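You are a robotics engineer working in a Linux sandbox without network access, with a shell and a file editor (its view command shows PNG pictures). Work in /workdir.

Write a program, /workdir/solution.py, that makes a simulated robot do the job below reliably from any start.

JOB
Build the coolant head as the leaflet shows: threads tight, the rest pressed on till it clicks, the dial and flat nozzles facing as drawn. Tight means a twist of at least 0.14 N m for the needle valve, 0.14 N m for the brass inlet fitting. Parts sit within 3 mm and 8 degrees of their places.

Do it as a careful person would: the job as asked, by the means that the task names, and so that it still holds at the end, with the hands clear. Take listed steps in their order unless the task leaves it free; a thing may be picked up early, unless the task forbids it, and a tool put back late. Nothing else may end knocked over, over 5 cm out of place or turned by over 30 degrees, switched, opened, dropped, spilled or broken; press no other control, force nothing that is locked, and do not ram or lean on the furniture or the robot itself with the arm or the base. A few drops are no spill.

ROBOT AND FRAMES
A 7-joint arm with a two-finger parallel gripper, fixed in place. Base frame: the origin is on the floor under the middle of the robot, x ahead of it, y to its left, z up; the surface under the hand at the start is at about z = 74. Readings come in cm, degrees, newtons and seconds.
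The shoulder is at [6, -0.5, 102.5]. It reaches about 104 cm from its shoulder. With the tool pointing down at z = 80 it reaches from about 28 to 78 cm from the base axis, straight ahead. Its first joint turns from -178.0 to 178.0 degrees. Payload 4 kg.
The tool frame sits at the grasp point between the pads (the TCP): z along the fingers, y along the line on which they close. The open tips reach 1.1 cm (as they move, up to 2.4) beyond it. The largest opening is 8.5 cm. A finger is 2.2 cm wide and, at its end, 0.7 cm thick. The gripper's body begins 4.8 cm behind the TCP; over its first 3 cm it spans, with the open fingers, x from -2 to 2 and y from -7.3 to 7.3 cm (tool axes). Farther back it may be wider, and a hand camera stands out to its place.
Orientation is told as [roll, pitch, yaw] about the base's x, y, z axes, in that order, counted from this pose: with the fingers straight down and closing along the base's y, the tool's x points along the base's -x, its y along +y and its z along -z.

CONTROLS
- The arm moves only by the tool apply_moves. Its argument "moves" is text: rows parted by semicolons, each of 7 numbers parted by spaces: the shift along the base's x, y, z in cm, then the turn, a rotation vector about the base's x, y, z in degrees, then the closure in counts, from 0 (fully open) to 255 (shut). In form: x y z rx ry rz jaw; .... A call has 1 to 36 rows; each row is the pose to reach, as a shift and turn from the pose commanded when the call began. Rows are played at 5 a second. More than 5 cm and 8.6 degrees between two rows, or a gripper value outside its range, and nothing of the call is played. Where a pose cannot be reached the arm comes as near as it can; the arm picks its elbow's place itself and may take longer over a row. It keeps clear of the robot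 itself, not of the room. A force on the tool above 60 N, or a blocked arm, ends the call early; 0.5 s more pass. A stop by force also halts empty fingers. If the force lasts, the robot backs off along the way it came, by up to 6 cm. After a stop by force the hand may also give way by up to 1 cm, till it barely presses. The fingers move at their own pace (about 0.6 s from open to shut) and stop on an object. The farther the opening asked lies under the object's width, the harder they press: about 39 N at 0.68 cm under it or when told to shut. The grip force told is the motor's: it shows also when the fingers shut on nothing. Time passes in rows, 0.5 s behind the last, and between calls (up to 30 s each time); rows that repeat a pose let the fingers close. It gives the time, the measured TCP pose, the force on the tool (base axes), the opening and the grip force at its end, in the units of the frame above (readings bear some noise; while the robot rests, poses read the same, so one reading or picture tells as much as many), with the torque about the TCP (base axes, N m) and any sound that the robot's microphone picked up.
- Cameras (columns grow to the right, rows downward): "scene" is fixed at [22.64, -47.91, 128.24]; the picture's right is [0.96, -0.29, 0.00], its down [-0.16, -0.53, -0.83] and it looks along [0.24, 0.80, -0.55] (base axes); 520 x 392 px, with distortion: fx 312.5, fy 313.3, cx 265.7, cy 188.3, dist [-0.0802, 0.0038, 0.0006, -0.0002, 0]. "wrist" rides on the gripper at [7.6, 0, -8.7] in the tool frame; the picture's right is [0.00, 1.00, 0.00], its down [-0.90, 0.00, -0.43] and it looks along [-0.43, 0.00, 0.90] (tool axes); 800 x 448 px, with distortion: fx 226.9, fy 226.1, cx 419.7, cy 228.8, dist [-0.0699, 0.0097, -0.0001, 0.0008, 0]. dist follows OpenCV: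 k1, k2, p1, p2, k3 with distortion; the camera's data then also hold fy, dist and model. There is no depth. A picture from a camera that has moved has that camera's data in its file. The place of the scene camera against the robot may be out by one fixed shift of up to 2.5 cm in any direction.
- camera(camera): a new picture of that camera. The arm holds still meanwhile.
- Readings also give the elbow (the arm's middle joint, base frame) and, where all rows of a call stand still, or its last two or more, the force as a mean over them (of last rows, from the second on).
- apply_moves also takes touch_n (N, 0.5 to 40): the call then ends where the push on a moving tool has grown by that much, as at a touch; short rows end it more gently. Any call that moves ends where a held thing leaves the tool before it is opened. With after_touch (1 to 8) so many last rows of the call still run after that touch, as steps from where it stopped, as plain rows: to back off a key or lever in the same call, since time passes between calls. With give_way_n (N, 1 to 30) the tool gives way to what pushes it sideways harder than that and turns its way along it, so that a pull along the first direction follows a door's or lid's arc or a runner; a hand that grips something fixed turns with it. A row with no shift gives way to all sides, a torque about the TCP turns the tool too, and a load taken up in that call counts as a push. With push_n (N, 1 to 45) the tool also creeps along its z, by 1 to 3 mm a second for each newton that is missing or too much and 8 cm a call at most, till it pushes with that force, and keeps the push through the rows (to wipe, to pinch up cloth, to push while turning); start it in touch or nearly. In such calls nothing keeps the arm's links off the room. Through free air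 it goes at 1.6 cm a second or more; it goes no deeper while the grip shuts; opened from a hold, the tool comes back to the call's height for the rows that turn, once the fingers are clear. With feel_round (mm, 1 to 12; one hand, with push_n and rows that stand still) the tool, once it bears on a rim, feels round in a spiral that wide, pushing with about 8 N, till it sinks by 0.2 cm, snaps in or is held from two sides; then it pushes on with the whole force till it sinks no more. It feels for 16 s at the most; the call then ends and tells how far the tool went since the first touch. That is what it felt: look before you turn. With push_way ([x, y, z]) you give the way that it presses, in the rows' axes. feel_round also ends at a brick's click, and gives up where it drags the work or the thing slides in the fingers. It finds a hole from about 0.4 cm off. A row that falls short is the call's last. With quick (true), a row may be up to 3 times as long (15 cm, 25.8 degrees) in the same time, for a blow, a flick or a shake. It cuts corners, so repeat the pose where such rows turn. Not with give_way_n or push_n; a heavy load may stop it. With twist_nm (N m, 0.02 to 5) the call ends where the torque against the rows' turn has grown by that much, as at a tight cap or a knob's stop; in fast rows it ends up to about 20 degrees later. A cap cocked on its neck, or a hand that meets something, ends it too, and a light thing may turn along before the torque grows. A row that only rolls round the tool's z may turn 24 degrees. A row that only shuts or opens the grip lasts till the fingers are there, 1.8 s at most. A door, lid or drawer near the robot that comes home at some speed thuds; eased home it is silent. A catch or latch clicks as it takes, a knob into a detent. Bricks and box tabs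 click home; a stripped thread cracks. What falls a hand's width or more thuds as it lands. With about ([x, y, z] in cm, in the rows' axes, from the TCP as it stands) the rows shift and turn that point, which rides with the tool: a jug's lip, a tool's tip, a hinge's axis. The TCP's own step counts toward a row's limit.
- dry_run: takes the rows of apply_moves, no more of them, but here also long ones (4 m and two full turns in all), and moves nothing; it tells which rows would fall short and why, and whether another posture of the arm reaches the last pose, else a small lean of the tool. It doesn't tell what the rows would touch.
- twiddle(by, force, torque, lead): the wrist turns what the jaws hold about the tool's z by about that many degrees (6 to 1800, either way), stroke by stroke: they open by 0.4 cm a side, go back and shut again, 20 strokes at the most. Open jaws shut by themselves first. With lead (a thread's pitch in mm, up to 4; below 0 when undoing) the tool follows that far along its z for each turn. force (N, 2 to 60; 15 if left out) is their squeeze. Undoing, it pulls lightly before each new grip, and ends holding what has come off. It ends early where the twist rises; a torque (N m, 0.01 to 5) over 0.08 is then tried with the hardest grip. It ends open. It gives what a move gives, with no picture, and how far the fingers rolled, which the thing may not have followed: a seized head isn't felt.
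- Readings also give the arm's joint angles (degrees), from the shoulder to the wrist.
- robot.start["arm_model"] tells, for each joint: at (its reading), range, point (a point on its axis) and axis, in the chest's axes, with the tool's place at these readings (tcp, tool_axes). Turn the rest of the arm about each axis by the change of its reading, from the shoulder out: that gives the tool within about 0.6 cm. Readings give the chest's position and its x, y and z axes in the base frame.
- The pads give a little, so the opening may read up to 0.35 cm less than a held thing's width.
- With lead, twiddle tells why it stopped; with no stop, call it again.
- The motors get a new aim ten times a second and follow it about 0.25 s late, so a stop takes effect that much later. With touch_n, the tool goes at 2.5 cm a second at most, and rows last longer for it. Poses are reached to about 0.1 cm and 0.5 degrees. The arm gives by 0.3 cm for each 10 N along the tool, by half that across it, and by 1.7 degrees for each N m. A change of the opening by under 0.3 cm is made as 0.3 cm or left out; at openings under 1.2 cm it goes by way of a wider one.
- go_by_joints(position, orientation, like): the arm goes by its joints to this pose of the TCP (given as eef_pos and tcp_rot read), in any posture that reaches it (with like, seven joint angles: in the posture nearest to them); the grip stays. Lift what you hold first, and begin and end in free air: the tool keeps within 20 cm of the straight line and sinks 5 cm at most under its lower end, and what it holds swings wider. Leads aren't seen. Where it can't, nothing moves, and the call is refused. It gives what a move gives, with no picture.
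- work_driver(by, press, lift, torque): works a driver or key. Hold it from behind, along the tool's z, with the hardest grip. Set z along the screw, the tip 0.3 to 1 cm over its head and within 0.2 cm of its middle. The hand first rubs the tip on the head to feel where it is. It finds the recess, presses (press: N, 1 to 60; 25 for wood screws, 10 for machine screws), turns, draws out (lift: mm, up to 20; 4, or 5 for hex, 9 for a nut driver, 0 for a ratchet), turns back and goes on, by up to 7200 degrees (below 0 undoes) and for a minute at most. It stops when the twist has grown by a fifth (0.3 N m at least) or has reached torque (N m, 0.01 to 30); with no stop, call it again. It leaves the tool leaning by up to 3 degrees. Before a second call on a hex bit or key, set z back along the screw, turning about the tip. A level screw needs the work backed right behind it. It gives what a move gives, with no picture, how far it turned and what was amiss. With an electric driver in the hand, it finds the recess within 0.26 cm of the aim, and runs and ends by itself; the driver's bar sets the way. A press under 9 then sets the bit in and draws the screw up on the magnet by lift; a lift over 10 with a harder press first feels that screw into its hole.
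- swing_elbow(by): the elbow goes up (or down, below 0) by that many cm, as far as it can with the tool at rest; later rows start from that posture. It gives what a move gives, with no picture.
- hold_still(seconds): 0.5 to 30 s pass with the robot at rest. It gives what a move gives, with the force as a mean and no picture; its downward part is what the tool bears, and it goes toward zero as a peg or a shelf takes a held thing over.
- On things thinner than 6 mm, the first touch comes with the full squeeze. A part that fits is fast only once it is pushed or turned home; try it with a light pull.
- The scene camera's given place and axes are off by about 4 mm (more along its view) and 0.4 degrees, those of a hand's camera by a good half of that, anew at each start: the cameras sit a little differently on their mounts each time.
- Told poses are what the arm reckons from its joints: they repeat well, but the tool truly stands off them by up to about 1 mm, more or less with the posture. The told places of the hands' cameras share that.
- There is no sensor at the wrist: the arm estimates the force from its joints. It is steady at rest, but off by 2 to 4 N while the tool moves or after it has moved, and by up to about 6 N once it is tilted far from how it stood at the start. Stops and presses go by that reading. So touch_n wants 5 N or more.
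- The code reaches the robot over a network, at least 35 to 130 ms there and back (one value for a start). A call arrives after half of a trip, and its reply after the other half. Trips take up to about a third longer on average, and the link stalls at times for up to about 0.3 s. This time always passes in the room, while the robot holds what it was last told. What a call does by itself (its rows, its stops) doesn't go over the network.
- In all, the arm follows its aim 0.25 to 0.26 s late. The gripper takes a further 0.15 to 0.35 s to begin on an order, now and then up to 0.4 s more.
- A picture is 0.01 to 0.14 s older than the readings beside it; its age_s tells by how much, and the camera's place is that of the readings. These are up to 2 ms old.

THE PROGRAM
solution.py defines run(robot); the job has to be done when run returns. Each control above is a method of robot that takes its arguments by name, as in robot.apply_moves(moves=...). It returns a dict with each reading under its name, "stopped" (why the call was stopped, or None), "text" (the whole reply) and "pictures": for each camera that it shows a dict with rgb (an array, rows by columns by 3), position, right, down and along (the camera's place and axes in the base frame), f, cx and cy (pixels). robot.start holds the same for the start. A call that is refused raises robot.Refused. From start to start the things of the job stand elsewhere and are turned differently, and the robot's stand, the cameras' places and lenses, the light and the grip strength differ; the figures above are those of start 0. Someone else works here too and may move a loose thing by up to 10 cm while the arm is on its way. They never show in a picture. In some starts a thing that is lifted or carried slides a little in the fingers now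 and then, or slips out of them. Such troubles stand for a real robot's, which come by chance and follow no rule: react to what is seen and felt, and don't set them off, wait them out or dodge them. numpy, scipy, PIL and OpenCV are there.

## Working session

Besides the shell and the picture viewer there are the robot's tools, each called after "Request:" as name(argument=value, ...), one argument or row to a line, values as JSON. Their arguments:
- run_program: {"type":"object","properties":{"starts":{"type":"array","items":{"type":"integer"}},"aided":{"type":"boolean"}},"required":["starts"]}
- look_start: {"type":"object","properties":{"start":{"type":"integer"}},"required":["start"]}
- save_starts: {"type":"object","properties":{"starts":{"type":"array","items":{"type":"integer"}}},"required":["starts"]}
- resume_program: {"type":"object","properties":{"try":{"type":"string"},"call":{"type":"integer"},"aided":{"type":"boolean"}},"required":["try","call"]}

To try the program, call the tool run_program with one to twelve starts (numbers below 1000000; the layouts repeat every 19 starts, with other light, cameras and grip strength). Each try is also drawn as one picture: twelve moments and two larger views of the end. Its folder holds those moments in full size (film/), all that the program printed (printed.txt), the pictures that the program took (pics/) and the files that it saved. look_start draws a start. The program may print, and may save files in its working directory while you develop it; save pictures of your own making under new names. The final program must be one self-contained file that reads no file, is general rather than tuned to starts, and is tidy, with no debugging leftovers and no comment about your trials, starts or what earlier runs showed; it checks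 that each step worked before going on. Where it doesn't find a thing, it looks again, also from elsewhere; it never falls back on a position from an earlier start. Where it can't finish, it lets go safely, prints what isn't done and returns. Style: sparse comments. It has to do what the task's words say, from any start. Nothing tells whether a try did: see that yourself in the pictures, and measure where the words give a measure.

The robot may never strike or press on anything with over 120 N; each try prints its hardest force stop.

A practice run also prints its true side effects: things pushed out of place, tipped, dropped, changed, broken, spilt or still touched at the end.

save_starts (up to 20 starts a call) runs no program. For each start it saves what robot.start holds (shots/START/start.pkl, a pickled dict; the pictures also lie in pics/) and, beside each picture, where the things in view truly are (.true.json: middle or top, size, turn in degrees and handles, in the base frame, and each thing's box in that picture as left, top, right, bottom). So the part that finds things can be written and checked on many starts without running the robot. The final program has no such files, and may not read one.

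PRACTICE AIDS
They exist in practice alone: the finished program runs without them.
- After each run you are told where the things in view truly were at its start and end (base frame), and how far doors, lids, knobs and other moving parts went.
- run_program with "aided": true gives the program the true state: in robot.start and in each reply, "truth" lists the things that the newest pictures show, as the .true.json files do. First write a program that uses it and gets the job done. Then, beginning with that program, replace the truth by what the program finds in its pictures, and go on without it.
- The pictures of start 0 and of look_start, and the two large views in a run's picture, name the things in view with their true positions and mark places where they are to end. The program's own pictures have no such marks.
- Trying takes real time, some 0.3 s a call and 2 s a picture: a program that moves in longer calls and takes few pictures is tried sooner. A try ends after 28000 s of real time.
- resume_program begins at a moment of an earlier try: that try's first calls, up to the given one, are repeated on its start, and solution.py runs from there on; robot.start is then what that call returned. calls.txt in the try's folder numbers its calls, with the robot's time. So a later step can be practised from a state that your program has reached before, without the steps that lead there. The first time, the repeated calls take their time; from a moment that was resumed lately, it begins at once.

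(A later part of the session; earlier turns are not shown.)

```bash
cd /workdir && cat src/d_bench.py
```

```text
# ---------------------------------------------------------------- what is on the bench

CELL, CELLS = 0.15, 1400
NOTHING = -1000.0
REACH = 100.0
LIKELY = 0.68


class Part:
    """A part with its pose; propped if it may lean on something, seat once it is in one."""

    def __init__(self, kind, pose, propped=False):
        self.kind, self.pose, self.propped = kind, pose, propped
        self.seat, self.held, self.doubts, self.rolled = None, None, 0, 0.0
        self.fast = self.lost = self.fresh = False

    def lose(self):
        self.lost, self.seat = True, None

    @property
    def middle(self):
        return self.pose(self.kind.middle)

    @property
    def lying(self):
        return lies(self.pose)

    @property
    def askew(self):
        return self.kind.turn_needed(azimuth(self.pose.R[:, 0]) - azimuth(self.seat.R[:, 0]))


def solids_of(parts):
    return [part.pose(v) for part in parts for _, v in part.kind.pieces]


class Relief:
    """Heights of what stands on the bench, grown by several margins."""

    def __init__(self, bench, parts):
        heights = bench.stamped(bench.floor, solids_of(parts))
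        self.bench, self.bare, self.layers = bench, (bench.usable & (heights < bench.table))[::4, ::4].copy(), []
        for k in range(1, 11):
            heights = cv2.dilate(heights, disc(1) if k % 2 == 0 else np.ones((3, 3), np.uint8))
            if k in (1, 2, 3, 5, 10):
                self.layers.insert(0, (k * CELL, np.float16(heights - bench.table)))

    def free(self):
        """For every fourth cell, how far the bench round it is bare."""
        return ndimage.distance_transform_edt(self.bare) * 4 * CELL

    def bare_round(self, points):
        i, j = self.bench.cells(points)
        return self.free[i // 4, j // 4].min()

    def room(self, points):
        """The widest margin that all the points keep."""
        cells, height = self.bench.cells(points), points[..., 2] - self.bench.table
        return next((margin for margin, layer in self.layers if (height - layer[cells] > 0.7 * margin).all()), 0.0)

    def lack(self, points):
        """How much higher each point has to be to pass safely."""
        return np.maximum(3.0, self.layers[0][1][self.bench.cells(points)] + 1.2) - (points[..., 2] - self.bench.table)

    def clear(self, points):
        return self.lack(points).max() < 0


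def match_holes(holes, spots):
    """The pose that puts most of a hole pattern on the spots, and which holes it puts there."""
    a, b = holes[:, 0] + 1j * holes[:, 1], spots[:, 0] + 1j * spots[:, 1]
    da, db = a[:, None] - a, b[:, None] - b
    i, j, k, m = np.nonzero((np.abs(np.abs(da)[..., None, None] - np.abs(db)) < 0.45) & np.triu(np.abs(da) > 9)[..., None, None])
    if not len(i):
        return None, np.zeros(len(a), bool)
    turn = np.exp(1j * np.angle(db[k, m] / da[i, j]))
    shift = (b[k] + b[m] - turn * (a[i] + a[j])) / 2
    miss = np.abs((turn[:, None] * a + shift[:, None])[..., None] - b).min(-1)
    best = np.minimum(miss, 0.7).sum(1).argmin()
    pose = Pose(spin(Z * np.degrees(np.angle(turn[best]))), [shift[best].real, shift[best].imag, spots[0, 2]])
    return pose, miss[best] < 0.5


def sightings(fixture, pose, views):
    found = [(k, hole, view.hole(pose(hole), radius)) for k, view in enumerate(views)
             for hole, radius in zip(fixture.holes, fixture.radii)]
    return [sighting for sighting in found if sighting[2] is not None]


class Bench:
    def __init__(self, shoulder, table):
        self.shoulder, self.table = shoulder, table
        self.origin = shoulder[:2] - CELL * CELLS / 2
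        self.floor = np.full((CELLS, CELLS), table + 17, np.float32)
        self.usable, self.inland = np.zeros((CELLS, CELLS), bool), np.zeros((CELLS, CELLS), np.float32)
        self.manifold, self.fixtures, self.parts, self.dead_ends, self.cached = None, [], [], [], {}

    def cells(self, points):
        index = np.clip(((points[..., :2] - self.origin) / CELL + 0.5).astype(int), 0, CELLS - 1)
        return index[..., 0], index[..., 1]

    def grid(self, every):
        span = np.arange(0, CELLS, every) * CELL
        return np.stack(np.meshgrid(self.origin[0] + span, self.origin[1] + span, [self.table], indexing="ij"), -1)[:, :, 0]

    def stamped(self, heights, solids):
        """A copy of a map of heights with convex solids set on it."""
        heights = heights.copy()
        for solid in solids:
            (i0, i1), (j0, j1) = self.cells(np.array([solid.min(0), solid.max(0)]))
            xy = self.origin + CELL * np.stack(np.mgrid[i0:i1 + 1, j0:j1 + 1], -1)
            faces = ConvexHull(solid).equations
            up = faces[:, 2] > -1e-6
            level = -(xy @ faces[:, :2].T + faces[:, 3]) / np.where(up, np.maximum(faces[:, 2], 1e-6), faces[:, 2])
            top, window = level[..., up].min(-1), heights[i0:i1 + 1, j0:j1 + 1]
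            window[:] = np.where(top >= level[..., ~up].max(-1), np.maximum(window, top), window)
        return heights

    def others(self, *skip):
        return [part for part in self.parts if part not in skip and not part.held and not part.lost]

    def relief(self, *skip):
        parts = self.others(*skip)
        key = (self.table, *[part.pose.p.tobytes() for part in parts])
        if key not in self.cached:
            self.cached = dict(list(self.cached.items())[-2:])
            self.cached[key] = Relief(self, parts)
        return self.cached[key]

    def ground(self, point):
        return max(self.table, float(self.floor[self.cells(point)]))

    def find_manifold(self, views):
        """The manifold's pose if one view shows most of its ports, the inlet among them, and all together show the rest."""
        spots = [view.spots(self.table + MANIFOLD.height) for view in views]
        for pose, hits in (match_holes(MANIFOLD.holes, own) for own in spots):
            if hits.sum() >= 7 and hits[0]:
                miss = np.linalg.norm(pose(MANIFOLD.holes)[:, None] - np.vstack(spots), axis=-1).min(1)
                if (miss < 0.7).sum() >= 10:
                    return pose
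        return None

    def calibrate(self, views):
        """Fits the manifold's pose and the hand camera's seat to the ports as all the views show them."""
        eye = views[0].eye
        for _ in range(2):
            seen, start = sightings(MANIFOLD, self.manifold, views), self.manifold
            if len(seen) < 25:
                raise Trouble("the manifold's ports are not seen clearly")

            def pose(x):
                return Pose(spin(Z * x[9]) @ start.R, start.p + x[6:9])

            def residual(x):
                sway, ports = x[10:].reshape(-1, 3), pose(x)
                cams = [view.told * Pose(spin(x[3:6]), x[:3]) + d for view, d in zip(views, sway)]
                return np.concatenate([views[k].project(ports(hole), cams[k]) - uv for k, hole, uv in seen] + [3 * x[10:], .3 * x[:6]])

            x = least_squares(residual, np.r_[eye.shift, eye.turn, np.zeros(4 + 3 * len(views))], loss="soft_l1", f_scale=0.3).x
            eye.shift, eye.turn, self.manifold = x[:3], x[3:6], pose(x)
            for view in views:
                view.reseat()
        self.table = self.manifold.p[2] - MANIFOLD.height

    def agreed(self, views, colour, points, sought=None):
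        """How much the views that show some points see a colour there, leaving out what is known if a kind is sought."""
        total, weight = 0.0, 10.0
        for view in views:
            seen = view.colour(colour) * (~self.clutter(view, sought, view.cam.p - Z) if sought else 1)
            shown = view.shows(points) * view.scale(points) ** 2
            total, weight = total + view.sample(seen, points) * shown, weight + shown
        return np.float32(total / weight)

    def find_blocks(self, views):
        """Finds the two storage blocks by their holes, and the hoses that stand in one."""
        top = self.table + HOSE_BLOCK.height
        grid = self.grid(3)[45:-45, 45:-45] + Z * 6.0
        hoses = grid[peaks(cv2.GaussianBlur(self.agreed(views, BLUE, grid), (0, 0), 1.5), 0.55, 6)][:8] * [1, 1, 0] + Z * top
        spots = np.vstack([view.spots(top) for view in views])
        close = np.linalg.norm(spots[:, None] - spots, axis=-1) < 0.45
        local = np.abs(self.manifold.inv()(spots))
        chosen = (close.sum(1) >= 3) & (close.argmax(1) == np.arange(len(spots))) & ((local[:, 0] > 5) | (local[:, 1] > 17))
        spots = (close @ spots / close.sum(1, keepdims=True))[chosen]
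        self.fixtures, standing = [(MANIFOLD, self.manifold)], []
        for fixture, points in ((VALVE_BLOCK, spots), (HOSE_BLOCK, np.vstack([spots, hoses]))):
            rough, hits = match_holes(fixture.holes, points)
            if hits.sum() < len(hits) - 1:
                continue
            face = skin(fixture.solids[0] * [.8, .95, 0], 1.0)
            rough = min((rough + rough.R[:, 1] * k * np.ptp(fixture.holes[:2, 1]) for k in (0, -1, 1)),
                        key=lambda pose: self.agreed(views, BENCH, pose(face)).mean())
            seen = sightings(fixture, rough, views)

            def pose(x):
                return Pose(spin(Z * x[2]) @ rough.R, rough.p + [x[0], x[1], 0])

            x = least_squares(lambda x: np.concatenate([views[k].project(pose(x)(hole)) - uv for k, hole, uv in seen] + [.3 * x]),
                              np.zeros(3), loss="soft_l1", f_scale=0.3).x
            self.fixtures.append((fixture, pose(x)))
            for hole in pose(x)(fixture.holes):
                levels = np.arange(2.0, 16.0, 0.2)
                blue = self.agreed(views, BLUE, hole + levels[:, None] * Z) > 0.72
                if blue[:12].mean() > 0.8:
                    kind = min(HOSES, key=lambda k: abs(k.length - k.depth - levels[0] - 0.2 * blue.sum()))
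                    standing.append(Part(kind, Pose(np.eye(3), hole - Z * kind.depth)))
        return standing

    def map_surroundings(self, views, least):
        """Heights of the fixtures, of strange things at least that wide, and of walls beyond the bench."""
        every = 4
        grid, step = self.grid(every), CELL * every

        def votes(points):
            return sum((view.sample(view.colour(BENCH), points) > 0.5) & view.shows(points) for view in views)

        bare = (votes(grid) >= 2).astype(np.uint8)
        labels = ndimage.label(cv2.morphologyEx(bare, cv2.MORPH_OPEN, disc(3)))[0]
        outline = cv2.convexHull(cv2.findNonZero((labels == np.bincount(labels[labels > 0]).argmax()).astype(np.uint8)))
        bench = cv2.fillConvexPoly(np.zeros_like(bare), outline, 1)
        near = (np.linalg.norm(grid[..., :2] - self.shoulder[:2], axis=-1) < 55).astype(np.uint8)
        open_air = cv2.fillConvexPoly(np.zeros_like(bare), cv2.convexHull(cv2.findNonZero(bench | near)), 1)

        fixtures = [pose(solid) for fixture, pose in self.fixtures for solid in fixture.solids]
        fixed = self.stamped(np.full_like(self.floor, NOTHING), fixtures)
        known = cv2.dilate(np.uint8(self.stamped(fixed, solids_of(self.others()))[::every, ::every] > 0), disc(2))
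        strange = cv2.morphologyEx(cv2.erode(bench, disc(3)) & (1 - bare) & (1 - known), cv2.MORPH_OPEN, disc(int(least / 2 / step)))

        heights = np.where(cv2.dilate(open_air, disc(14)) > 0, NOTHING, self.table + 70).astype(np.float32)
        i, j = np.nonzero(strange)
        for level in np.arange(2.0, 32.0, 2.0):
            heights[i, j] = self.table + level
            hidden = votes(grid[i, j] + Z * level) < 2
            i, j = i[hidden], j[hidden]

        def fine(coarse):
            return np.roll(np.kron(coarse, np.ones((every, every), coarse.dtype)), -every // 2, (0, 1))

        self.floor, self.cached = np.maximum(fixed, fine(cv2.dilate(heights, disc(1)))), {}
        self.usable = fine(cv2.erode(bench, disc(1)) & (1 - cv2.dilate(strange, disc(1)))) > 0
        self.inland = fine(np.float32(ndimage.distance_transform_edt(bench) * step))

    def in_sight(self, view, point):
        ray = point + np.arange(1.0, 30.0, 0.4)[:, None] * unit(view.cam.p - point)
        return bool(view.shows(point, 12)) and (ray[:, 2] > self.floor[self.cells(ray)]).all()

    def clutter(self, view, kind, point, *skip):
        """Mask of the pixels that say nothing about a part at a point: what is before it, or coloured like it."""
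        solids = []
        for part in self.others(*skip):
            before = view.scale(part.middle) > view.scale(point)
            solids += [part.pose(v) for c, v in part.kind.pieces if before or c in kind.colours]
        for fixture, pose in self.fixtures:
            low, high = fixture.solids[0][[0, -1]]
            beyond, cam = [np.r_[p - high, low - p] for p in (pose.inv()(point), pose.inv()(view.cam.p))]
            if cam[beyond.argmax()] < 0:
                solids.append(pose(fixture.solids[0]))
            if DARK in kind.colours:
                solids += [pose(solid) for solid in fixture.solids[1:]]
            if DARK in kind.colours or (BRASS in kind.colours and fixture is MANIFOLD):
                solids += [pose(hole + ring(1.05, 0.0)) for hole in fixture.holes]
        return view.cover(solids, 1)

    def patches(self, kind, points, views, *skip):
        return [Patch(view, kind, points, self.clutter(view, kind, points.mean(0), *skip), [points]) for view in views]

    def best_views(self, views, point, most):
        views = [view for view in views if self.in_sight(view, point)]
        return sorted(views, key=lambda view: -view.scale(point) * unit(view.cam.p - point)[2])[:most]

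    def candidates(self, kind, views, most):
        """Places where the views agree on a part's colour that nothing known accounts for."""
        grid = self.grid(2)
        usable = self.usable[::2, ::2] & (np.linalg.norm(grid[..., :2] - self.shoulder[:2], axis=-1) < REACH)
        grid[..., 2] = np.maximum(self.floor[::2, ::2], self.table) + 1.0
        score = np.zeros(usable.shape, np.float32)
        score[usable] = self.agreed(views, kind.colour, grid[usable], kind)
        return grid[peaks((cv2.GaussianBlur(score, (0, 0), 2.2) - cv2.GaussianBlur(score, (0, 0), 8)) * usable, 0.08, 8)][:most]

    def rest(self, kind, patches, start):
        """Fits a part's place and heading on level ground."""
        free = lies(start) or kind.flat
        return fit(patches, lambda x: start.turned(Z * x[2], start(kind.mark)) + [x[0], x[1], 0], np.zeros(3),
                   [.04, .04, 1], [3, 3, 60 if free else 1])

    def lean(self, kind, patches, start):
        """Fits a part that may be raised or tilted."""
        mark = start(kind.mark)
        across = unit(np.cross(Z, start.R[:, 2])) if lies(start) else X
        return fit(patches, lambda x: start.turned(across * x[3] + np.cross(start.R[:, 2], across) * x[4], mark) + x[:3],
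                   np.zeros(5), [.04, .04, .04, 1, 1], [2, 2, .5, 12, 40], (1.0, 0.0))

    def identify(self, kind, spot, views, *skip):
        """The best fit of a kind of part at a spot, lying or standing."""
        reach = max(kind.mark[2], kind.length - kind.mark[2]) + 0.8
        patches = self.patches(kind, spot + lathe((-1.0, reach), (1.5, reach)), self.best_views(views, spot, 3), *skip)
        ways = [(az, lean, roll) for lean, roll in ways_to_lie(kind) for az in range(0, 360, 15)]
        if kind.length < 6:
            ways += [(az, lean, 0) for lean in (-90, 90) for az in range(0, 180, 30 if kind.flat else 180)]
        starts = [patch.centred(resting(kind, *spot[:2], az, lean, spot[2] - 1.0, roll)) for patch in patches[:1] for az, lean, roll in ways]
        starts.sort(key=lambda pose: sum(np.square(patch.misfit(pose, 1.0)).sum() for patch in patches))
        starts = [pose for k, pose in enumerate(starts) if all(turn_between(pose.R, other.R) > 25 for other in starts[:k])]
        return max((self.rest(kind, patches, start) for start in starts[:4]), default=Match([], None),
                   key=lambda match: match.gain * (1.0 if lies(match.pose) else 0.93))

    def place(self, kind, pose, views):
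        """A new part at a fitted pose, fitted freely if it touches something."""
        part, points = Part(kind, pose), pose(kind.points)
        part.propped = Relief(self, self.others()).room(points) < 0.25 or points[:, 2].min() > self.table + 0.2
        if part.propped:
            patches = self.patches(kind, points, self.best_views(views, pose(kind.mark) + Z * 0.5, 5))
            leaning = self.lean(kind, patches, pose)
            if leaning.likeness > Match(patches, pose).likeness + 0.03:
                part.pose = leaning.pose
        self.parts.append(part)
        return part

    def write_off(self, part):
        self.dead_ends.append((part.kind, part.middle))
        part.lose()

    def judge(self, kind, spot, views):
        """The match at a spot, trusted less if it reaches into a fixture or lies where the part was written off."""
        match = self.identify(kind, spot, views)
        if match.pose:
            points, middle = match.pose(kind.surface), match.pose(kind.middle)
            buried = np.mean(points[:, 2] < self.floor[self.cells(points)] - 0.5)
            vain = sum(other is kind and apart(place, middle) < 1.5 for other, place in self.dead_ends)
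            match.trust -= min(buried, 0.12) + 0.1 * min(vain, 3)
        return match

    def search(self, kinds, views, least=LIKELY):
        """Looks for these parts in the views; returns the kinds that it did not find."""
        missing = []
        for kind in (k for k in (*HOSES[::-1], VALVE, GAUGE, INLET, STOPPER) for _ in range(kinds.count(k))):
            matches = [self.judge(kind, spot, views) for spot in self.candidates(kind, views, 4)]
            best = max(matches, key=lambda match: match.trust * min(1, 2 * match.sight), default=None)
            if best and best.trust > least:
                self.place(kind, best.pose, views)
            else:
                missing.append(kind)
        nozzles = [kind for kind in kinds if kind in NOZZLES]
        spots = self.candidates(nozzles[0], views, len(nozzles) + 1) if nozzles else []
        matches = [[self.judge(kind, spot, views) for kind in nozzles] for spot in spots]
        if matches:
            for i, j in zip(*linear_sum_assignment([[match.trust for match in row] for row in matches], maximize=True)):
                if matches[i][j].trust > least:
                    self.place(nozzles[j], matches[i][j].pose, views)
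                    nozzles[j] = None
        return missing + [kind for kind in nozzles if kind]
```

```bash
cd /workdir && cat src/f_grasp.py src/g_scout.py
```

```text
# ---------------------------------------------------------------- choosing grips

HOVER = 4.5
FLARE = 2.7
DRAG = 3.0
THREADED = (VALVE, INLET)


class Grip:
    """Where the tool goes and how the part then sits in it; square if that is sure enough to fit the part."""

    def __init__(self, tool, pose, width, risk, square):
        self.tool, self.held, self.width, self.risk, self.square = tool, tool.inv() * pose, width, risk, square
        self.opening, self.cost = FULL_GAP, 0.5 * (angle(tool.R[:, 2], -Z) / 45) ** 2


def loose_depth(kind):
    """How deep a part sinks into its seat before it is screwed or pressed."""
    return 0.0 if kind in NOZZLES else 0.75 if kind in THREADED else 1.3


def breadth(kind, held):
    return float(np.ptp(held(kind.points)[:, 1]))


def endwise(held):
    return angle(held.R[:, 2], -Z) < 20


def off_ground(tool, width, ground):
    tips = box((-1.1, 1.1), (-width / 2 - .72, width / 2 + .72), (tip_reach(width),))
    return tool + Z * max(0.0, ground + 0.2 - tool(tips)[:, 2].min())


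def lying_width(kind, pose):
    return standing_width(kind) if kind is GAUGE and abs(pose.R[2, 1]) < 0.5 else kind.width


def by_zone(kind, pose, R, ground):
    """The tool's pose, with axes R, that has a lying part's zone between the pads, and the length of their touch."""
    (low, high), width = kind.zone, lying_width(kind, pose)
    tip = tip_reach(width)
    tool = Pose(R, pose(Z * (low + high) / 2) - R[:, 2] * (tip - 1.1))
    along = np.arange(-3, kind.length + 3, 0.02)
    for _ in range(3):
        tool = off_ground(tool, width, ground)
        x, _, z = tool.inv()(pose(along[:, None] * Z)).T
        touch = along[(np.abs(x) < 1.1) & (z < tip) & (z > tip - 3.75)]
        if not len(touch):
            return tool, 0.0
        tool += pose.R[:, 2] * max(high - touch[-1], low - touch[0])
    return off_ground(tool, width, ground), np.ptp(touch)


def standing_width(kind):
    return {GAUGE: 2.2, INLET: 2.4}.get(kind, kind.width)


def by_crown(kind, pose, R):
    return Pose(R, pose(Z * (kind.crown + 1.1)) - R[:, 2] * (tip_reach(standing_width(kind)) - 1.1))


def square_grips(part, ground):
    """Grips across the part's axis, at the place meant for it."""
    kind, pose, axis = part.kind, part.pose, part.pose.R[:, 2]
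    if part.lying:
        for tilt, bank in itertools.product((15, 28, 38, 45, 51, 57, 61, 64), (0,) if kind.flat else (0, -14, 14, -28, 28)):
            tool, touch = by_zone(kind, pose, spin(axis * bank) @ aim(azimuth(-axis), tilt), ground)
            if touch > 0.7:
                yield Grip(tool, pose, lying_width(kind, pose), abs(bank) / 30 + 3 * max(0, 1.3 - touch), True)
    else:
        for az, tilt in itertools.product(range(0, 360, 180 if kind.flat else 15), (0, 15, 30, 45, 58)):
            tool = by_crown(kind, pose, aim(azimuth(pose.R[:, 0]) + az, tilt))
            yield Grip(off_ground(tool, standing_width(kind), ground), pose, standing_width(kind), 0.0, True)


def any_grips(part, ground):
    """Grips from any side and at any place where the pads find opposite faces of a lying part."""
    surface = part.pose(part.kind.surface)
    for az, tilt, lift in itertools.product(range(0, 360, 15), (-20, 0, 20, 40, 52, 62), (0, 0.4)):
        tool = Pose(aim(azimuth(part.pose.R[:, 2]) + az, tilt), part.pose(part.kind.mark) - 5 * Z)
        tool = off_ground(tool, 2.0, ground + lift)
        ahead = heading(azimuth(part.pose.R[:, 2]) + az)
        along = (surface - tool([0, 0, tip_reach(2.0) - 1.1])) @ ahead
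        for shift in np.arange(along.min(), along.max(), max(0.4, np.ptp(along) / 15)):
            x, y, z = (tool + ahead * shift).inv()(surface).T
            outside = np.maximum(np.abs(x) - 1.1, z - tip_reach(2.0))
            sure, maybe = outside < -0.15, outside < 0.2
            if sure.sum() < 20 or not 0.9 < np.ptp(y[maybe]) < min(7.5, np.ptp(y[sure]) + 0.3):
                continue
            low, high = y[sure].min(), y[sure].max()
            a, b = (np.c_[x, z][sure & (np.abs(y - side) < 0.04)] for side in (low, high))
            askew = np.linalg.norm(np.maximum(0, np.maximum(a.min(0) - b.max(0), b.min(0) - a.max(0)))) / (high - low)
            spread = min(np.linalg.norm(np.ptp(side, axis=0)) for side in (a, b))
            touch = (tool + ahead * shift)(np.insert((a.mean(0) + b.mean(0)) / 2, 1, 0))
            if askew < 0.45:
                centred = tool + ahead * shift + tool.R[:, 1] * (low + high) / 2 + tool.R[:, 2] * (tip_reach(2.0) - tip_reach(high - low))
                risk = 5 * askew + max(0, 1.3 - spread) + 2 * lift + abs((touch - part.pose(part.kind.mark)) @ ahead) / 2.5
                yield Grip(centred, part.pose, high - low, risk + 2 * (np.ptp(y[maybe]) - high + low), False)


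class Planner:
    """Weighs poses of the hand by the room round it and by how far the joints are from their ends."""

    def __init__(self, pilot):
        self.pilot, self.bench, self.chain, self.tried = pilot, pilot.bench, pilot.chain, []

    def squeeze(self, relief, tool, gap):
        fingers, body = (tool(points) for points in hand_skin(round(gap, 1)))
        if fingers[:, 2].min() < self.bench.table + 0.1 or body[:, 2].min() < self.bench.table + 0.4:
            return np.inf
        room = min(relief.room(fingers), 0.7 * relief.room(body))
        return np.interp(room, (.15, .3, .45, .75, 1.0), (3.0, 1.2, 0.5, 0.1, 0.0)) if room > 0.14 else np.inf

    def strain(self, *tools):
        ease = min(self.chain.ease(tool) for tool in tools)
        return max(0.0, 15 - ease) / 10 if ease > 0 else np.inf

    def failures(self, tool):
        return sum(apart(old.p, tool.p) < 1 and turn_between(old.R, tool.R) < 10 for old in self.tried)

    def grip(self, part, seat, near=None):
        """The best grip on a part: a square one to take it straight to its seat, or one to lay it down afresh."""
        ground = max(self.bench.table, part.pose(part.kind.points)[:, 2].min())
        squares = [grip for grip in square_grips(part, ground) if angle(grip.held.R[:, 2], -Z) < 68]
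        direct = self.best(part, squares, seat, near) if seat and not part.propped else None
        if direct and direct.risk < 1.8:
            return direct
        fetch = self.best(part, list((any_grips if part.lying else square_grips)(part, ground)), None, near)
        return fetch if fetch and (not direct or fetch.risk + 1.0 < direct.risk) else direct

    def best(self, part, grips, seat, near):
        around, without, best = self.bench.relief(), self.bench.relief(part), None
        for grip in grips:
            grip.square = seat is not None
            grip.risk += 1.5 * self.failures(grip.tool)
            grip.cost += 0.5 * (angle(grip.held.R[:, 2], -Z) / 45) ** 2 * grip.square
            grip.cost += min(0.4, turn_between(near.R, grip.tool.R) / 25) if near else 0
        for grip in sorted(grips, key=lambda grip: grip.risk + grip.cost):
            limit = best.risk + best.cost - grip.cost if best else np.inf
            grip.risk += self.strain(grip.tool, grip.tool + Z * HOVER) if grip.risk < limit else 0
            closed = self.squeeze(without, grip.tool, grip.width) if grip.risk < limit else np.inf
            if grip.risk + closed >= limit:
                continue
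            openings = [(min(grip.width + spare, FULL_GAP), risk) for spare, risk in ((2.4, 0), (3.6, .05), (1.6, .2), (1.1, .6), (.7, 1.5))]
            risk, grip.opening = min(((max(closed, self.squeeze(without, grip.tool, gap)) + risk, gap) for gap, risk in openings
                                      if self.squeeze(around, grip.tool, gap) < np.inf), default=(np.inf, FULL_GAP))
            grip.risk += risk
            extra = np.inf if grip.risk >= limit else self.seating(part, grip, seat)[0] if seat else self.attitude(part.kind, grip)[0]
            if grip.risk + extra < limit and self.pilot.postures(grip.tool + Z * HOVER, grip.tool):
                best, grip.cost = grip, grip.cost + extra
        return best

    def seating(self, part, grip, seat):
        """The cost and the tool's pose for putting a part's end at the mouth of its seat, and how deep it can go."""
        kind, options = part.kind, []
        relief = self.bench.relief(part, *[host for host in self.bench.parts if host.seat and apart(host.pose.p, seat.p) < 1])
        lowest = grip.held.inv()(hand_skin(round(grip.width, 1))[0])[:, 2].min()
        depth = kind.depth if kind in NOZZLES else min(kind.depth, lowest - 0.25)
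        for yaw in range(-180, 180, 15):
            tool = seat * Pose(spin(Z * yaw), np.zeros(3)) * grip.held.inv()
            cost = self.strain(tool - Z * depth, tool + Z * 3) + abs(kind.turn_needed(yaw)) / 200 + self.failures(tool)
            cost += angle(tool.R[:, 2], unit(heading(azimuth(seat.p - self.chain.shoulder)) * 0.3 - Z)) / 200
            gaps = (grip.width, breadth(kind, grip.held) + 1.2)
            if depth > 0.74 and cost < np.inf and all(self.squeeze(relief, tool - Z * depth, gap) < np.inf for gap in gaps):
                options.append((cost + max(self.squeeze(relief, tool - Z * (depth - 0.5), gap) for gap in gaps), tool, depth))
        options.sort(key=lambda option: option[0])
        return next((option for option in options[:4] if self.pilot.postures(option[1] + Z * 3, option[1] - Z * depth)), (np.inf, None, 0))

    def attitude(self, kind, grip):
        """The cost of laying a held part down, by how far it has to fall, and its pose for that over the origin."""
        fingers, body = hand_skin(round(grip.width, 1))
        options, slope = [], 25 * endwise(grip.held)
        for (lean, roll), more in itertools.product(ways_to_lie(kind), range(0, 360, 180 if kind.flat else 10)):
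            pose = resting(kind, 0, 0, 0, lean - slope, 0, roll + more)
            tool = pose * grip.held.inv()
            lift = max(0.0, 0.18 - tool(fingers)[:, 2].min(), 0.6 - tool(body)[:, 2].min())
            options.append((3 * lift + tool.R[2, 2], lift, pose + Z * lift))
        _, lift, pose = min(options, key=lambda option: option[0])
        return lift if lift < 0.9 and not slope else np.inf, pose

    def laying(self, part, grip):
        """The tool's pose for laying a part well away from the bench's edge, and so that it is easy to take again."""
        kind, bench, relief = part.kind, self.bench, self.bench.relief(part)
        attitude = self.attitude(kind, grip)[1]
        free = relief.free[::5, ::5]
        reach, options = max(kind.mark[2], kind.length - kind.mark[2]), []
        for spot, room in zip(bench.grid(20)[free > reach + 1.5], free[free > reach + 1.5] - reach):
            cost = abs(apart(spot, self.chain.shoulder) - 50) / 12 + max(0, 7 - room) / 3 + max(0, 22 - bench.inland[bench.cells(spot)]) / 5
            cost += (apart(self.pilot.arm.pose.p, spot) + apart(spot, bench.manifold.p)) / 50
            cost += sum(1.0 for old in self.tried if apart(old.p, spot) < 6)
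            options += [(cost + abs(abs(turn) - 110) / 60, spot, azimuth(spot - self.chain.shoulder) + turn) for turn in range(-170, 180, 20)]
        for _, spot, az in sorted(options, key=lambda option: option[0])[:1500]:
            tool = Pose(spin(Z * az), spot) * attitude * grip.held.inv()
            rest = resting(kind, *spot[:2], az, kind.lean, bench.table)
            again = by_zone(kind, rest, aim(az + 180, 45 + 0.6 * kind.lean), bench.table)[0]
            if self.strain(tool, tool + Z * HOVER, again, again + Z * HOVER) < 0.5 \
                    and max(self.squeeze(relief, tool, min(grip.width + 2, FULL_GAP)), self.squeeze(relief, again, 7.0)) < 0.2 \
                    and self.pilot.postures(tool + Z * HOVER, tool):
                return tool
        raise Trouble(f"there is no place to lay the {kind.name}")

    def dragging(self, part):
        """The tool's poses and opening for drawing a lying part into the open under the fingertips, or None.

        Fingers that stand a little apart, astride the part, keep it from turning away.
        """
        relief, axis, options = self.bench.relief(part), part.pose.R[:, 2], []
        points, middle = part.pose(part.kind.surface), np.clip(part.kind.mark[2], *part.kind.zone)
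        shifts = [DRAG * heading(azimuth(axis) + az) for az in range(0, 360, 15)]
        for shift in (shift for shift in shifts if all(relief.room(points + shift * share) for share in (.25, .5, 1))):
            gain = min(relief.bare_round(points + shift), 3) + abs(shift @ axis) / 2
            for off, az, tilt, gap in itertools.product((-.4, 0, .4), (0, 90, 180, 270), (0, 20, 35), (1.6, 1.2, 0.0)):
                R, spot = aim(azimuth(axis) + az, tilt), part.pose(Z * (middle + off))
                top = points[np.linalg.norm((points - spot)[:, :2], axis=1) < 1.1, 2].max() - gap / 5 - 0.2
                tool = off_ground(Pose(R, np.r_[spot[:2], top] - R[:, 2] * tip_reach(gap)), gap, top)
                if not (gap and az % 180):
                    options.append((tilt / 20 + off + self.failures(tool) - gain - 2 * gap, tool, tool + shift, gap))
        for _, start, end, gap in sorted(options, key=lambda option: option[0])[:600]:
            way = [start] + between(start, end, 1.5, 9)
            if all(self.squeeze(relief, tool - Z * 0.3, gap) < np.inf for tool in way) and self.strain(start + Z * HOVER, *way) < 1 \
                    and self.pilot.postures(start + Z * HOVER, start, end):
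                return start, end, gap
        return None

    def from_above(self, part, opening):
        """The tool's poses for taking a part that stands in its seat and for turning it as far as it needs."""
        kind, relief, options = part.kind, self.bench.relief(part), []
        turn = part.askew
        strokes = (-90, -45, 45, 90) if kind in THREADED else ()
        for az, tilt in itertools.product(range(0, 360, 180 if kind.flat else 15), (0, -15, 15, -30, 30, 45) if kind.flat else (0,)):
            tool = by_crown(kind, part.pose, aim(azimuth(part.pose.R[:, 0]) + az, tilt)) + Z * FLARE * (kind.flat and kind in NOZZLES)
            way = [tool.turned(Z * by, part.pose.p) for by in np.linspace(0, turn, int(abs(turn) / 15) + 2)]
            cost = max(self.squeeze(relief, pose + Z * 0.3, opening) for pose in way + [tool.turned(Z * by, tool.p) for by in strokes])
            cost += self.strain(*way, tool + Z * HOVER) + abs(tilt) / (12 if kind in NOZZLES else 40) + self.failures(tool)
            options.append((cost + abs(wrap(azimuth(tool.R[:, 0]) - azimuth(tool.p - self.chain.shoulder))) / 200, way))
        for cost, way in sorted(options, key=lambda option: option[0]):
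            if cost < np.inf and self.pilot.postures(way[0] + Z * HOVER, *way):
                return way
        raise Trouble(f"the {kind.name} cannot be reached from above")


# ---------------------------------------------------------------- looking about

class Scout:
    """Takes pictures and keeps the map of the bench true to them."""

    def __init__(self, pilot):
        self.pilot, self.arm, self.bench = pilot, pilot.arm, pilot.bench

    def view_from(self, lens, az, tilt):
        """A picture with the camera at a place or somewhat above it, or None if the arm cannot get there."""
        R = aim(az, tilt)
        for rise in (0, 9):
            try:
                self.pilot.travel(Pose(R, lens - R @ LENS + Z * rise), gap=FULL_GAP)
                return self.arm.look()
            except Trouble:
                continue
        return None

    def view_round(self, bearing, distance, tilt):
        lens = self.bench.shoulder * [1, 1, 0] + distance * heading(bearing) + Z * (self.bench.table + 38)
        return self.view_from(lens, bearing, tilt)

    def views_of(self, centre, twists=(80, 0, -80), tilts=(0,)):
        """Pictures of a place from several sides."""
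        out, views = azimuth(centre - self.bench.shoulder), []
        for twist in twists:
            inward = max(0, apart(centre, self.bench.shoulder) - (56 if twist else 66))
            for tilt, back, height in [(35, 6, 33.5)] if not twist else [(t, 3 + t * .27, 30.5 + t * .09) for t in tilts][::np.sign(twist)]:
                lens = (centre - back * heading(out + twist) - inward * heading(out)) * [1, 1, 0] + Z * (self.bench.table + height)
                views.append(self.view_from(lens, out + twist, tilt))
        return [view for view in views if view]

    def overview(self, shift=0.0):
        middle = azimuth(self.bench.manifold([0, -10, 0]) - self.bench.shoulder) + shift
        places = [(middle + turn, 47, 10) for turn in (-39, -13, 13, 39)] + [(middle + turn, 69, 25) for turn in (39, 13, -13, -39)]
        return [view for view in (self.view_round(*place) for place in places) if view]

    def survey(self, shift):
        """Finds the manifold, then everything else."""
        bench, views = self.bench, []
        for distance, bearing in itertools.product((54, 46, 66), (15, -10, 40, -35, 65, -60, 90, -85)):
            view = self.view_round(bearing + shift, distance, 15)
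            if view:
                views.append(view)
                bench.manifold = bench.find_manifold(views)
                if bench.manifold:
                    break
        else:
            raise Trouble("the manifold is nowhere to be seen")
        views += self.views_of(bench.manifold.p, tilts=(0, 45)) + self.overview(shift)
        bench.calibrate(views)
        self.arm.eye.learn_bench(views)
        if self.take_stock(views):
            self.take_stock(views + self.overview(shift + 13))

    def take_stock(self, views, least=LIKELY):
        """Maps the bench and the loose parts afresh; returns the kinds that are missing."""
        bench, wanted = self.bench, list(KIT)
        bench.parts = [part for part in bench.parts if part.seat]
        for part in bench.parts + bench.find_blocks(views):
            if part.kind in wanted:
                wanted.remove(part.kind)
                bench.parts += [part] * (not part.seat)
        bench.map_surroundings(views, 6.5)
        missing = bench.search(wanted, views, least)
        bench.map_surroundings(views, 1.5)
        return missing

    def find_again(self, kind, seat, troubles=0):
        """Looks for a part round where it was and in its seat, then all over: each time from elsewhere and less choosily."""
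        bench = self.bench
        part = next((part for part in bench.parts if part.lost and part.kind is kind), Part(kind, seat))
        bench.parts = [other for other in bench.parts if other is not part]
        views = self.views_of(part.middle)
        if self.stands_in(part, seat, views):
            return
        if bench.search([kind], views):
            views += self.views_of(bench.manifold.p) + self.overview((0, 13, -13, 35, -35)[troubles % 5])
            self.take_stock(views, LIKELY - 0.06 * min(troubles, 4))
        found = [part for part in bench.others() if part.kind is kind and not part.seat]
        if not found:
            raise Trouble(f"the {kind.name} is nowhere to be seen")
        for part in found:
            part.fresh = True

    def stands_in(self, part, seat, views):
        """Takes a lost part back into the map if the views show it in its seat rather than lying by it."""
        kind, views, matches = part.kind, self.bench.best_views(views, seat.p + Z, 3), []
        for yaw in range(0, 180, 15 if kind.flat else 180):
            part.pose = seat * Pose(spin(Z * yaw), -Z * (kind.depth if part.fast else loose_depth(kind)))
            matches.append(Match([self.patch(part, view, part.pose) for view in views], part.pose))
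        match = max(matches, key=lambda match: match.likeness)
        rival = self.bench.identify(kind, seat.p + Z, views) if match.likeness > 0.6 else None
        if not rival or (lies(rival.pose) and rival.likeness > match.likeness + 0.1):
            return False
        part.pose, part.seat, part.lost = match.pose, seat, False
        self.bench.parts.append(part)
        if kind is GAUGE:
            self.find_dial(part)
        return True

    def patch(self, part, view, pose):
        kind, standing = part.kind, not part.lying and not part.held
        points = pose(kind.points)
        return Patch(view, kind, np.vstack([points + d for d in ring(0.6, 0.0, 4)]), self.bench.clutter(view, kind, points.mean(0), part),
                     [pose(DIAL)] * (not standing), bool(part.held), self.bench.ground(pose.p) if standing else 0.0)

    def refit(self, part):
        """Corrects a part's place and heading from a close picture."""
        kind, view = part.kind, self.arm.look()
        patch = self.patch(part, view, part.pose)
        mark, poses = part.pose(kind.mark), [part.pose]
        if part.lying and not (part.propped or kind.flat):
            poses = [resting(kind, *mark[:2], azimuth(part.pose.R[:, 2]), lean, self.bench.table) for lean, _ in ways_to_lie(kind)]
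        matches = []
        for pose in poses:
            starts = [pose] + [patch.centred(pose.turned(Z * by, mark)) for by in (0, -25, 25) if part.lying or not by]
            matches.append(self.bench.rest(kind, [patch], min(starts, key=lambda pose: np.square(patch.misfit(pose, 1.0)).sum())))
        match = max(matches, key=lambda match: match.likeness)
        if match.likeness < 0.93 and not (part.seat or part.propped) and (part.lying or kind.length < 6):
            anew = self.bench.identify(kind, np.r_[match.pose(kind.mark)[:2], self.bench.table + 1.0], [view], part)
            match = anew if anew.likeness > match.likeness + 0.04 else match
        if match.likeness < (0.4 if part.seat else 0.8 if part.lying and not (part.propped or part.fresh) else 0.7):
            self.bench.write_off(part)
            raise Trouble(f"the {kind.name} is not where it was")
        part.pose = match.pose
        if kind is GAUGE and abs(part.pose.R[2, 1]) > 0.7:
            up = np.sign(part.pose.R[2, 1])
            self.flip(part, (self.brightness(part, view, up) > 1.1) != (up > 0))

    def brightness(self, gauge, view, side):
        """How bright one of the gauge's faces is against the bench."""
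        face = np.vstack([ring(r, 1.1 * side) for r in (.5, .9, 1.3)])[:, [0, 2, 1]] + 5.0 * Z
        return np.median(view.sample(view.rgb.mean(-1), gauge.pose(face))) / self.arm.eye.bench[2]

    def flip(self, gauge, wrong):
        gauge.pose = gauge.pose * Pose(spin(Z * 180 * wrong), np.zeros(3))

    def find_dial(self, gauge):
        """Looks at both faces of the standing gauge, so that its model has y on the side of the dial."""
        seen = []
        for side in (1, -1):
            lens = gauge.pose(5.0 * Z + 13 * side * Y) + 16 * Z
            out, across = azimuth(lens - self.bench.shoulder), azimuth(gauge.pose.R[:, 0])
            views = (self.view_from(lens, az, 20) for az in sorted((across, across + 180), key=lambda az: abs(wrap(az - out))))
            view = next((view for view in views if view), None)
            seen.append(self.brightness(gauge, view, side) if view else 0.5)
        self.flip(gauge, seen[0] < seen[1])

    def in_hand(self, part):
        """How a held part sits in the fingers. A tilt towards the camera shows, but too faintly to be allowed for."""
        kind, tool, held = part.kind, self.arm.pose, part.held
        axis, across = held.R[:, 2], np.cross(held.R[:, 2], Y)
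        pads = held.p + axis * ((Z * (tip_reach(self.arm.gap) - 1.1) - held.p) @ axis)
        patch = self.patch(part, self.arm.look(), tool * held)

        def sits(x):
            return tool * (held.turned(across * x[0] + Y * x[4], pads) + Y * x[1] + axis * x[2] + across * x[3])

        slack = [3 if kind is GAUGE else .001 if kind in NOZZLES else 1, .02, *((.05, .1) if endwise(held) else (.1, .0001))]
        tilted, match = (fit([patch], sits, np.zeros(5), [1, .04, .04, .04, 2], [*slack, give]) for give in (3, .001))
        if match.likeness < 0.7 or (kind not in NOZZLES and tilted.likeness > match.likeness + 0.04):
            part.doubts += 1
            if part.doubts < 3:
                raise Trouble(f"the {kind.name} has shifted in the fingers")
            return held
        slid, aside = (match.pose(held.inv()(pads)) - tool(pads)) @ tool.R @ np.c_[axis, Y]
        doubtful = axis * slid * (abs(slid) < 0.25) + Y * aside / 2 * (kind in NOZZLES)
        return tool.inv() * match.pose - doubtful
```

```bash
cd /workdir && sed -n 1,97p src/h_hand.py; echo ......; sed -n 164,290p src/h_hand.py
```

```text
# ---------------------------------------------------------------- handling parts

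TIGHT, TIGHT_ENOUGH = 0.3, 0.18
LEAD = 1.5
LEAST_ROLL = 500
PIVOTING = (STOPPER, HOSES[0])  # these tip over between the pads when they are dragged on a rim


class Hand:
    """Takes parts, lays them down, puts them in their seats and makes them fast."""

    def __init__(self, scout, planner):
        self.scout, self.planner, self.pilot = scout, planner, scout.pilot
        self.arm, self.bench = scout.arm, scout.bench
        self.part = self.grip = None

    def lower(self, tool, slack=0.3):
        """Goes down to a pose, stopping at a touch; True if it got near enough."""
        self.arm.slide(tool, step=0.5, touch_n=8)
        return self.arm.pose.p[2] - tool.p[2] < slack and apart(self.arm.pose.p, tool.p) < 0.4

    def rise(self, height=HOVER):
        self.arm.slide(self.arm.goal + Z * height, step=1.2)

    def hover(self, part, tool, opening, *then):
        """Brings the hand over a pose, as wide open as there is room for, and looks at the part from there."""
        above, relief = tool + Z * HOVER, self.bench.relief()
        gap = next((gap for gap in (7.5, 5.5) if gap > opening and self.planner.squeeze(relief, above, gap) < 0.6), opening)
        self.pilot.travel(above, tool, *then, gap=gap)
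        self.scout.refit(part)

    def holding(self):
        """Raises if the part has left the fingers."""
        if abs(self.arm.gap - self.grip.width) > 0.5:
            self.arm.play([self.arm.goal] * 3)
        if self.arm.gap < 0.4:
            part = self.let_go(3.0)
            part.lose()
            self.rise()
            raise Trouble(f"the {part.kind.name} slipped out")

    def let_go(self, gap):
        part, self.part = self.part, None
        part.pose, part.held, part.propped = self.arm.pose * part.held, None, False
        self.arm.fingers(min(gap, FULL_GAP))
        return part

    def take(self, part, seat, grip):
        arm, name = self.arm, part.kind.name
        for _ in range(3):
            seen_from = grip.tool
            self.planner.tried.append(seen_from)
            self.hover(part, grip.tool, grip.opening)
            self.planner.tried.pop()
            grip = self.planner.grip(part, seat, seen_from)
            if not grip:
                raise Trouble(f"the {name} cannot be gripped")
            if apart(grip.tool.p, seen_from.p) < 3 and turn_between(grip.tool.R, seen_from.R) < 30:
                break
        self.planner.tried.append(grip.tool)
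        if arm.near(grip.tool + Z * HOVER, 1.0, 6):
            arm.fingers(grip.opening)
            arm.slide(grip.tool + Z * HOVER)
        else:
            self.pilot.travel(grip.tool + Z * HOVER, grip.tool, gap=grip.opening)
        if not self.lower(grip.tool):
            raise Trouble(f"the fingers met something by the {name}")
        arm.fingers(0)
        if arm.gap < 0.5 or arm.gap > grip.width + 1.0:
            arm.fingers(grip.opening)
            raise Trouble(f"the fingers missed the {name}")
        miss = arm.pose.inv() * grip.tool
        part.held = grip.held = Pose(spin(Y * rotvec(miss.R)[1]), miss.p * [1, 0, 1]) * grip.held
        self.part, self.grip = part, grip
        self.rise()
        self.holding()
        if self.as_planned():
            self.planner.tried.pop()

    def as_planned(self):
        return -0.4 < self.arm.gap - self.grip.width < 0.25

    def lay_down(self):
        arm, kind = self.arm, self.part.kind
        self.holding()
        tool = self.planner.laying(self.part, self.grip)
        self.planner.tried.append(tool)
        self.pilot.travel(tool + Z * HOVER, tool)
        self.holding()
        arm.slide(tool + Z * 1.5, step=0.5, touch_n=8) and arm.slide(tool, step=0.25, touch_n=6)
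        part = self.let_go(arm.gap + 1.6)
        part.pose, part.fresh = dropped(kind, part.pose, self.bench.table), False
        self.rise()
        self.planner.tried.pop()

......
    def enter(self, seat, spiral):
        """Lets the held part into its seat, and presses it home if the grip allows; False if it did not go in."""
        arm, part, kind = self.arm, self.part, self.part.kind
        depth = self.over_seat(seat)
        loose = min(depth, loose_depth(kind))
        arm.clicked = False
        if kind in PIVOTING:
            self.peck(seat, depth)
        else:
            arm.slide(arm.goal - Z * (0.4 + depth), step=0.2, touch_n=6)
        if loose and self.sunk(seat) < loose - 0.25:
            self.push(10, feel_round=spiral)
        if loose and self.sunk(seat) < 0.6 * loose:
            return False
        if kind in HOSES and endwise(part.held):
            self.straighten(seat)
        if depth == kind.depth and kind not in (*THREADED, GAUGE):
            part.fast = self.press_home(kind)
            return part.fast
        return self.sunk(seat) < (loose if kind in THREADED else kind.depth) + 0.6 and apart((arm.pose * part.held).p, seat.p) < 0.55

    def insert(self, seat):
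        """Puts the held part in and lets go. One held endwise shows in the picture how it has shifted, and so gets further tries."""
        arm, part, kind = self.arm, self.part, self.part.kind
        for spiral in (5, 8, 11) if endwise(part.held) else (5,):
            if self.enter(seat, spiral) or self.stands_pull():
                break
            self.rise(2.5)
        else:
            self.planner.tried.append(arm.goal)
            raise Trouble(f"the {kind.name} did not go into its seat")
        pose = Pose(spin(Z * azimuth((arm.pose * part.held).R[:, 0])), seat.p - Z * (kind.depth if part.fast else self.sunk(seat)))
        self.let_go(breadth(kind, part.held) + 1.2)
        part.pose, part.seat = pose, seat
        self.rise()
        if kind is GAUGE:
            self.scout.find_dial(part)

    def press_home(self, kind):
        """Presses the gripped part in; True once it clicks."""
        force = 20 if kind in NOZZLES else 30
        for more, options in ((0, {}), (0, {"feel_round": 5}), (12, {})):
            if not self.arm.clicked:
                self.push(force + more, **options)
        return self.arm.clicked

    def stands_pull(self):
        """Whether the seat holds the gripped part back against a light pull."""
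        start = self.arm.goal
        resists = not self.arm.slide(start + Z * 1.0, step=0.1, touch_n=12)
        self.arm.slide(start, step=0.2, touch_n=20 if resists else 6)
        return resists

    def come_down_on(self, part, opening):
        """Brings the open fingers round a part that stands in its seat; returns the poses that turn it to face its way."""
        kind, seat = part.kind, part.seat
        way = self.planner.from_above(part, opening)
        self.hover(part, way[0], opening, *way[1:])
        if apart(part.pose.p, seat.p) > 0.8:
            part.lose()
            raise Trouble(f"the {kind.name} has left its seat")
        part.pose = Pose(part.pose.R, np.r_[seat.p[:2], part.pose.p[2]])
        way = self.planner.from_above(part, opening)
        self.pilot.travel(way[0] + Z * HOVER, *way, gap=opening)
        if not self.lower(way[0]):
            self.planner.tried.append(way[0])
            raise Trouble(f"the fingers met something by the {kind.name}")
        return way[1:]

    def pinch_and_turn(self, way):
        self.arm.fingers(0)
        return self.arm.gap > 0.5 and self.arm.slide(*way, turn=5)

    def fasten(self, part):
        """Takes a part that stands in its seat from above, and screws it in or presses it till it clicks or proves to be home."""
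        arm, kind, seat = self.arm, part.kind, part.seat
        if kind in THREADED:
            part.pose = Pose(part.pose.R, part.pose.p * [1, 1, 0] + Z * (seat.p[2] - loose_depth(kind) - 0.3 * (part.rolled > LEAST_ROLL)))
        opening = standing_width(kind) + 1.6
        way = self.come_down_on(part, opening)
        start, loose, arm.clicked = arm.pose.p[2], seat.p[2] - part.pose.p[2], False
        if kind in THREADED:
            part.fast = self.tighten(part)
        elif self.pinch_and_turn(way):
            part.fast = self.press_home(kind) or (loose + start - arm.pose.p[2] > kind.depth - 0.3 and self.stands_pull())
            part.pose = Pose(seat.R, part.pose.p)
        arm.fingers(opening)
        self.rise()
        if not part.fast:
            raise Trouble(f"the {kind.name} did not go home")
        part.pose = seat - Z * kind.depth

    def square_up(self, part):
        """Pinches a flat nozzle's faces, which lines it up with the pads, and turns it to face as drawn."""
        turned = self.pinch_and_turn(self.come_down_on(part, 3.2)) and self.arm.gap < 1.6
        self.arm.fingers(3.2)
        self.rise()
        if not turned:
            raise Trouble(f"the {part.kind.name} could not be turned")
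        part.pose = part.seat - Z * part.kind.depth

    def tighten(self, part):
        """Screws a part in till it is tight. One that binds long before its thread is used up is undone again."""
        arm = self.arm
        for _ in range(3):
            part.rolled += arm.twiddle(by=1800, force=15, torque=TIGHT, lead=LEAD)
            if arm.stopped:
                break
        slipping = re.search(r"at about ([\d.]+) N m", arm.reply["text"])
        tight = arm.said("rose to the torque") or bool(slipping and float(slipping[1]) > TIGHT_ENOUGH)
        if tight and part.rolled < LEAST_ROLL:
            arm.twiddle(by=-part.rolled - 90, force=30, lead=-LEAD)
            part.rolled, tight = 0.0, False
        return tight

    def back_off(self):
        """Gets the hand off the work after something has gone wrong."""
        if self.part:
            with contextlib.suppress(Trouble):
                self.holding()
        elif self.arm.jaw == closure(0):
            self.arm.fingers(min(self.arm.gap + 1.5, FULL_GAP))
        if not self.bench.relief().clear(self.arm.pose(hand_skin(round(self.arm.gap, 1))[0]) - Z * 3 * bool(self.part)):
            self.rise()
```

```bash
cd /workdir && cat src/[a-z]_*.py > solution.py && cp solution.py final_052.py && python -c "
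import ast,re
s=open('solution.py').read()
t=ast.parse(s)
names=[n.name for n in ast.walk(t) if isinstance(n,(ast.FunctionDef,ast.ClassDef))]+[x.id for n in t.body if isinstance(n,ast.Assign) for tg in n.targets for x in ast.walk(tg) if isinstance(x,ast.Name)]
print([n for n in set(names) if len(re.findall(r'\b'+n+r'\b',s))<2])
print(len(s.splitlines()), 'open(' in s, 'truth' in s)
import solution
"
```

```text
['run', '__call__', '__add__', '__mul__', '__sub__']
1996 False False
```

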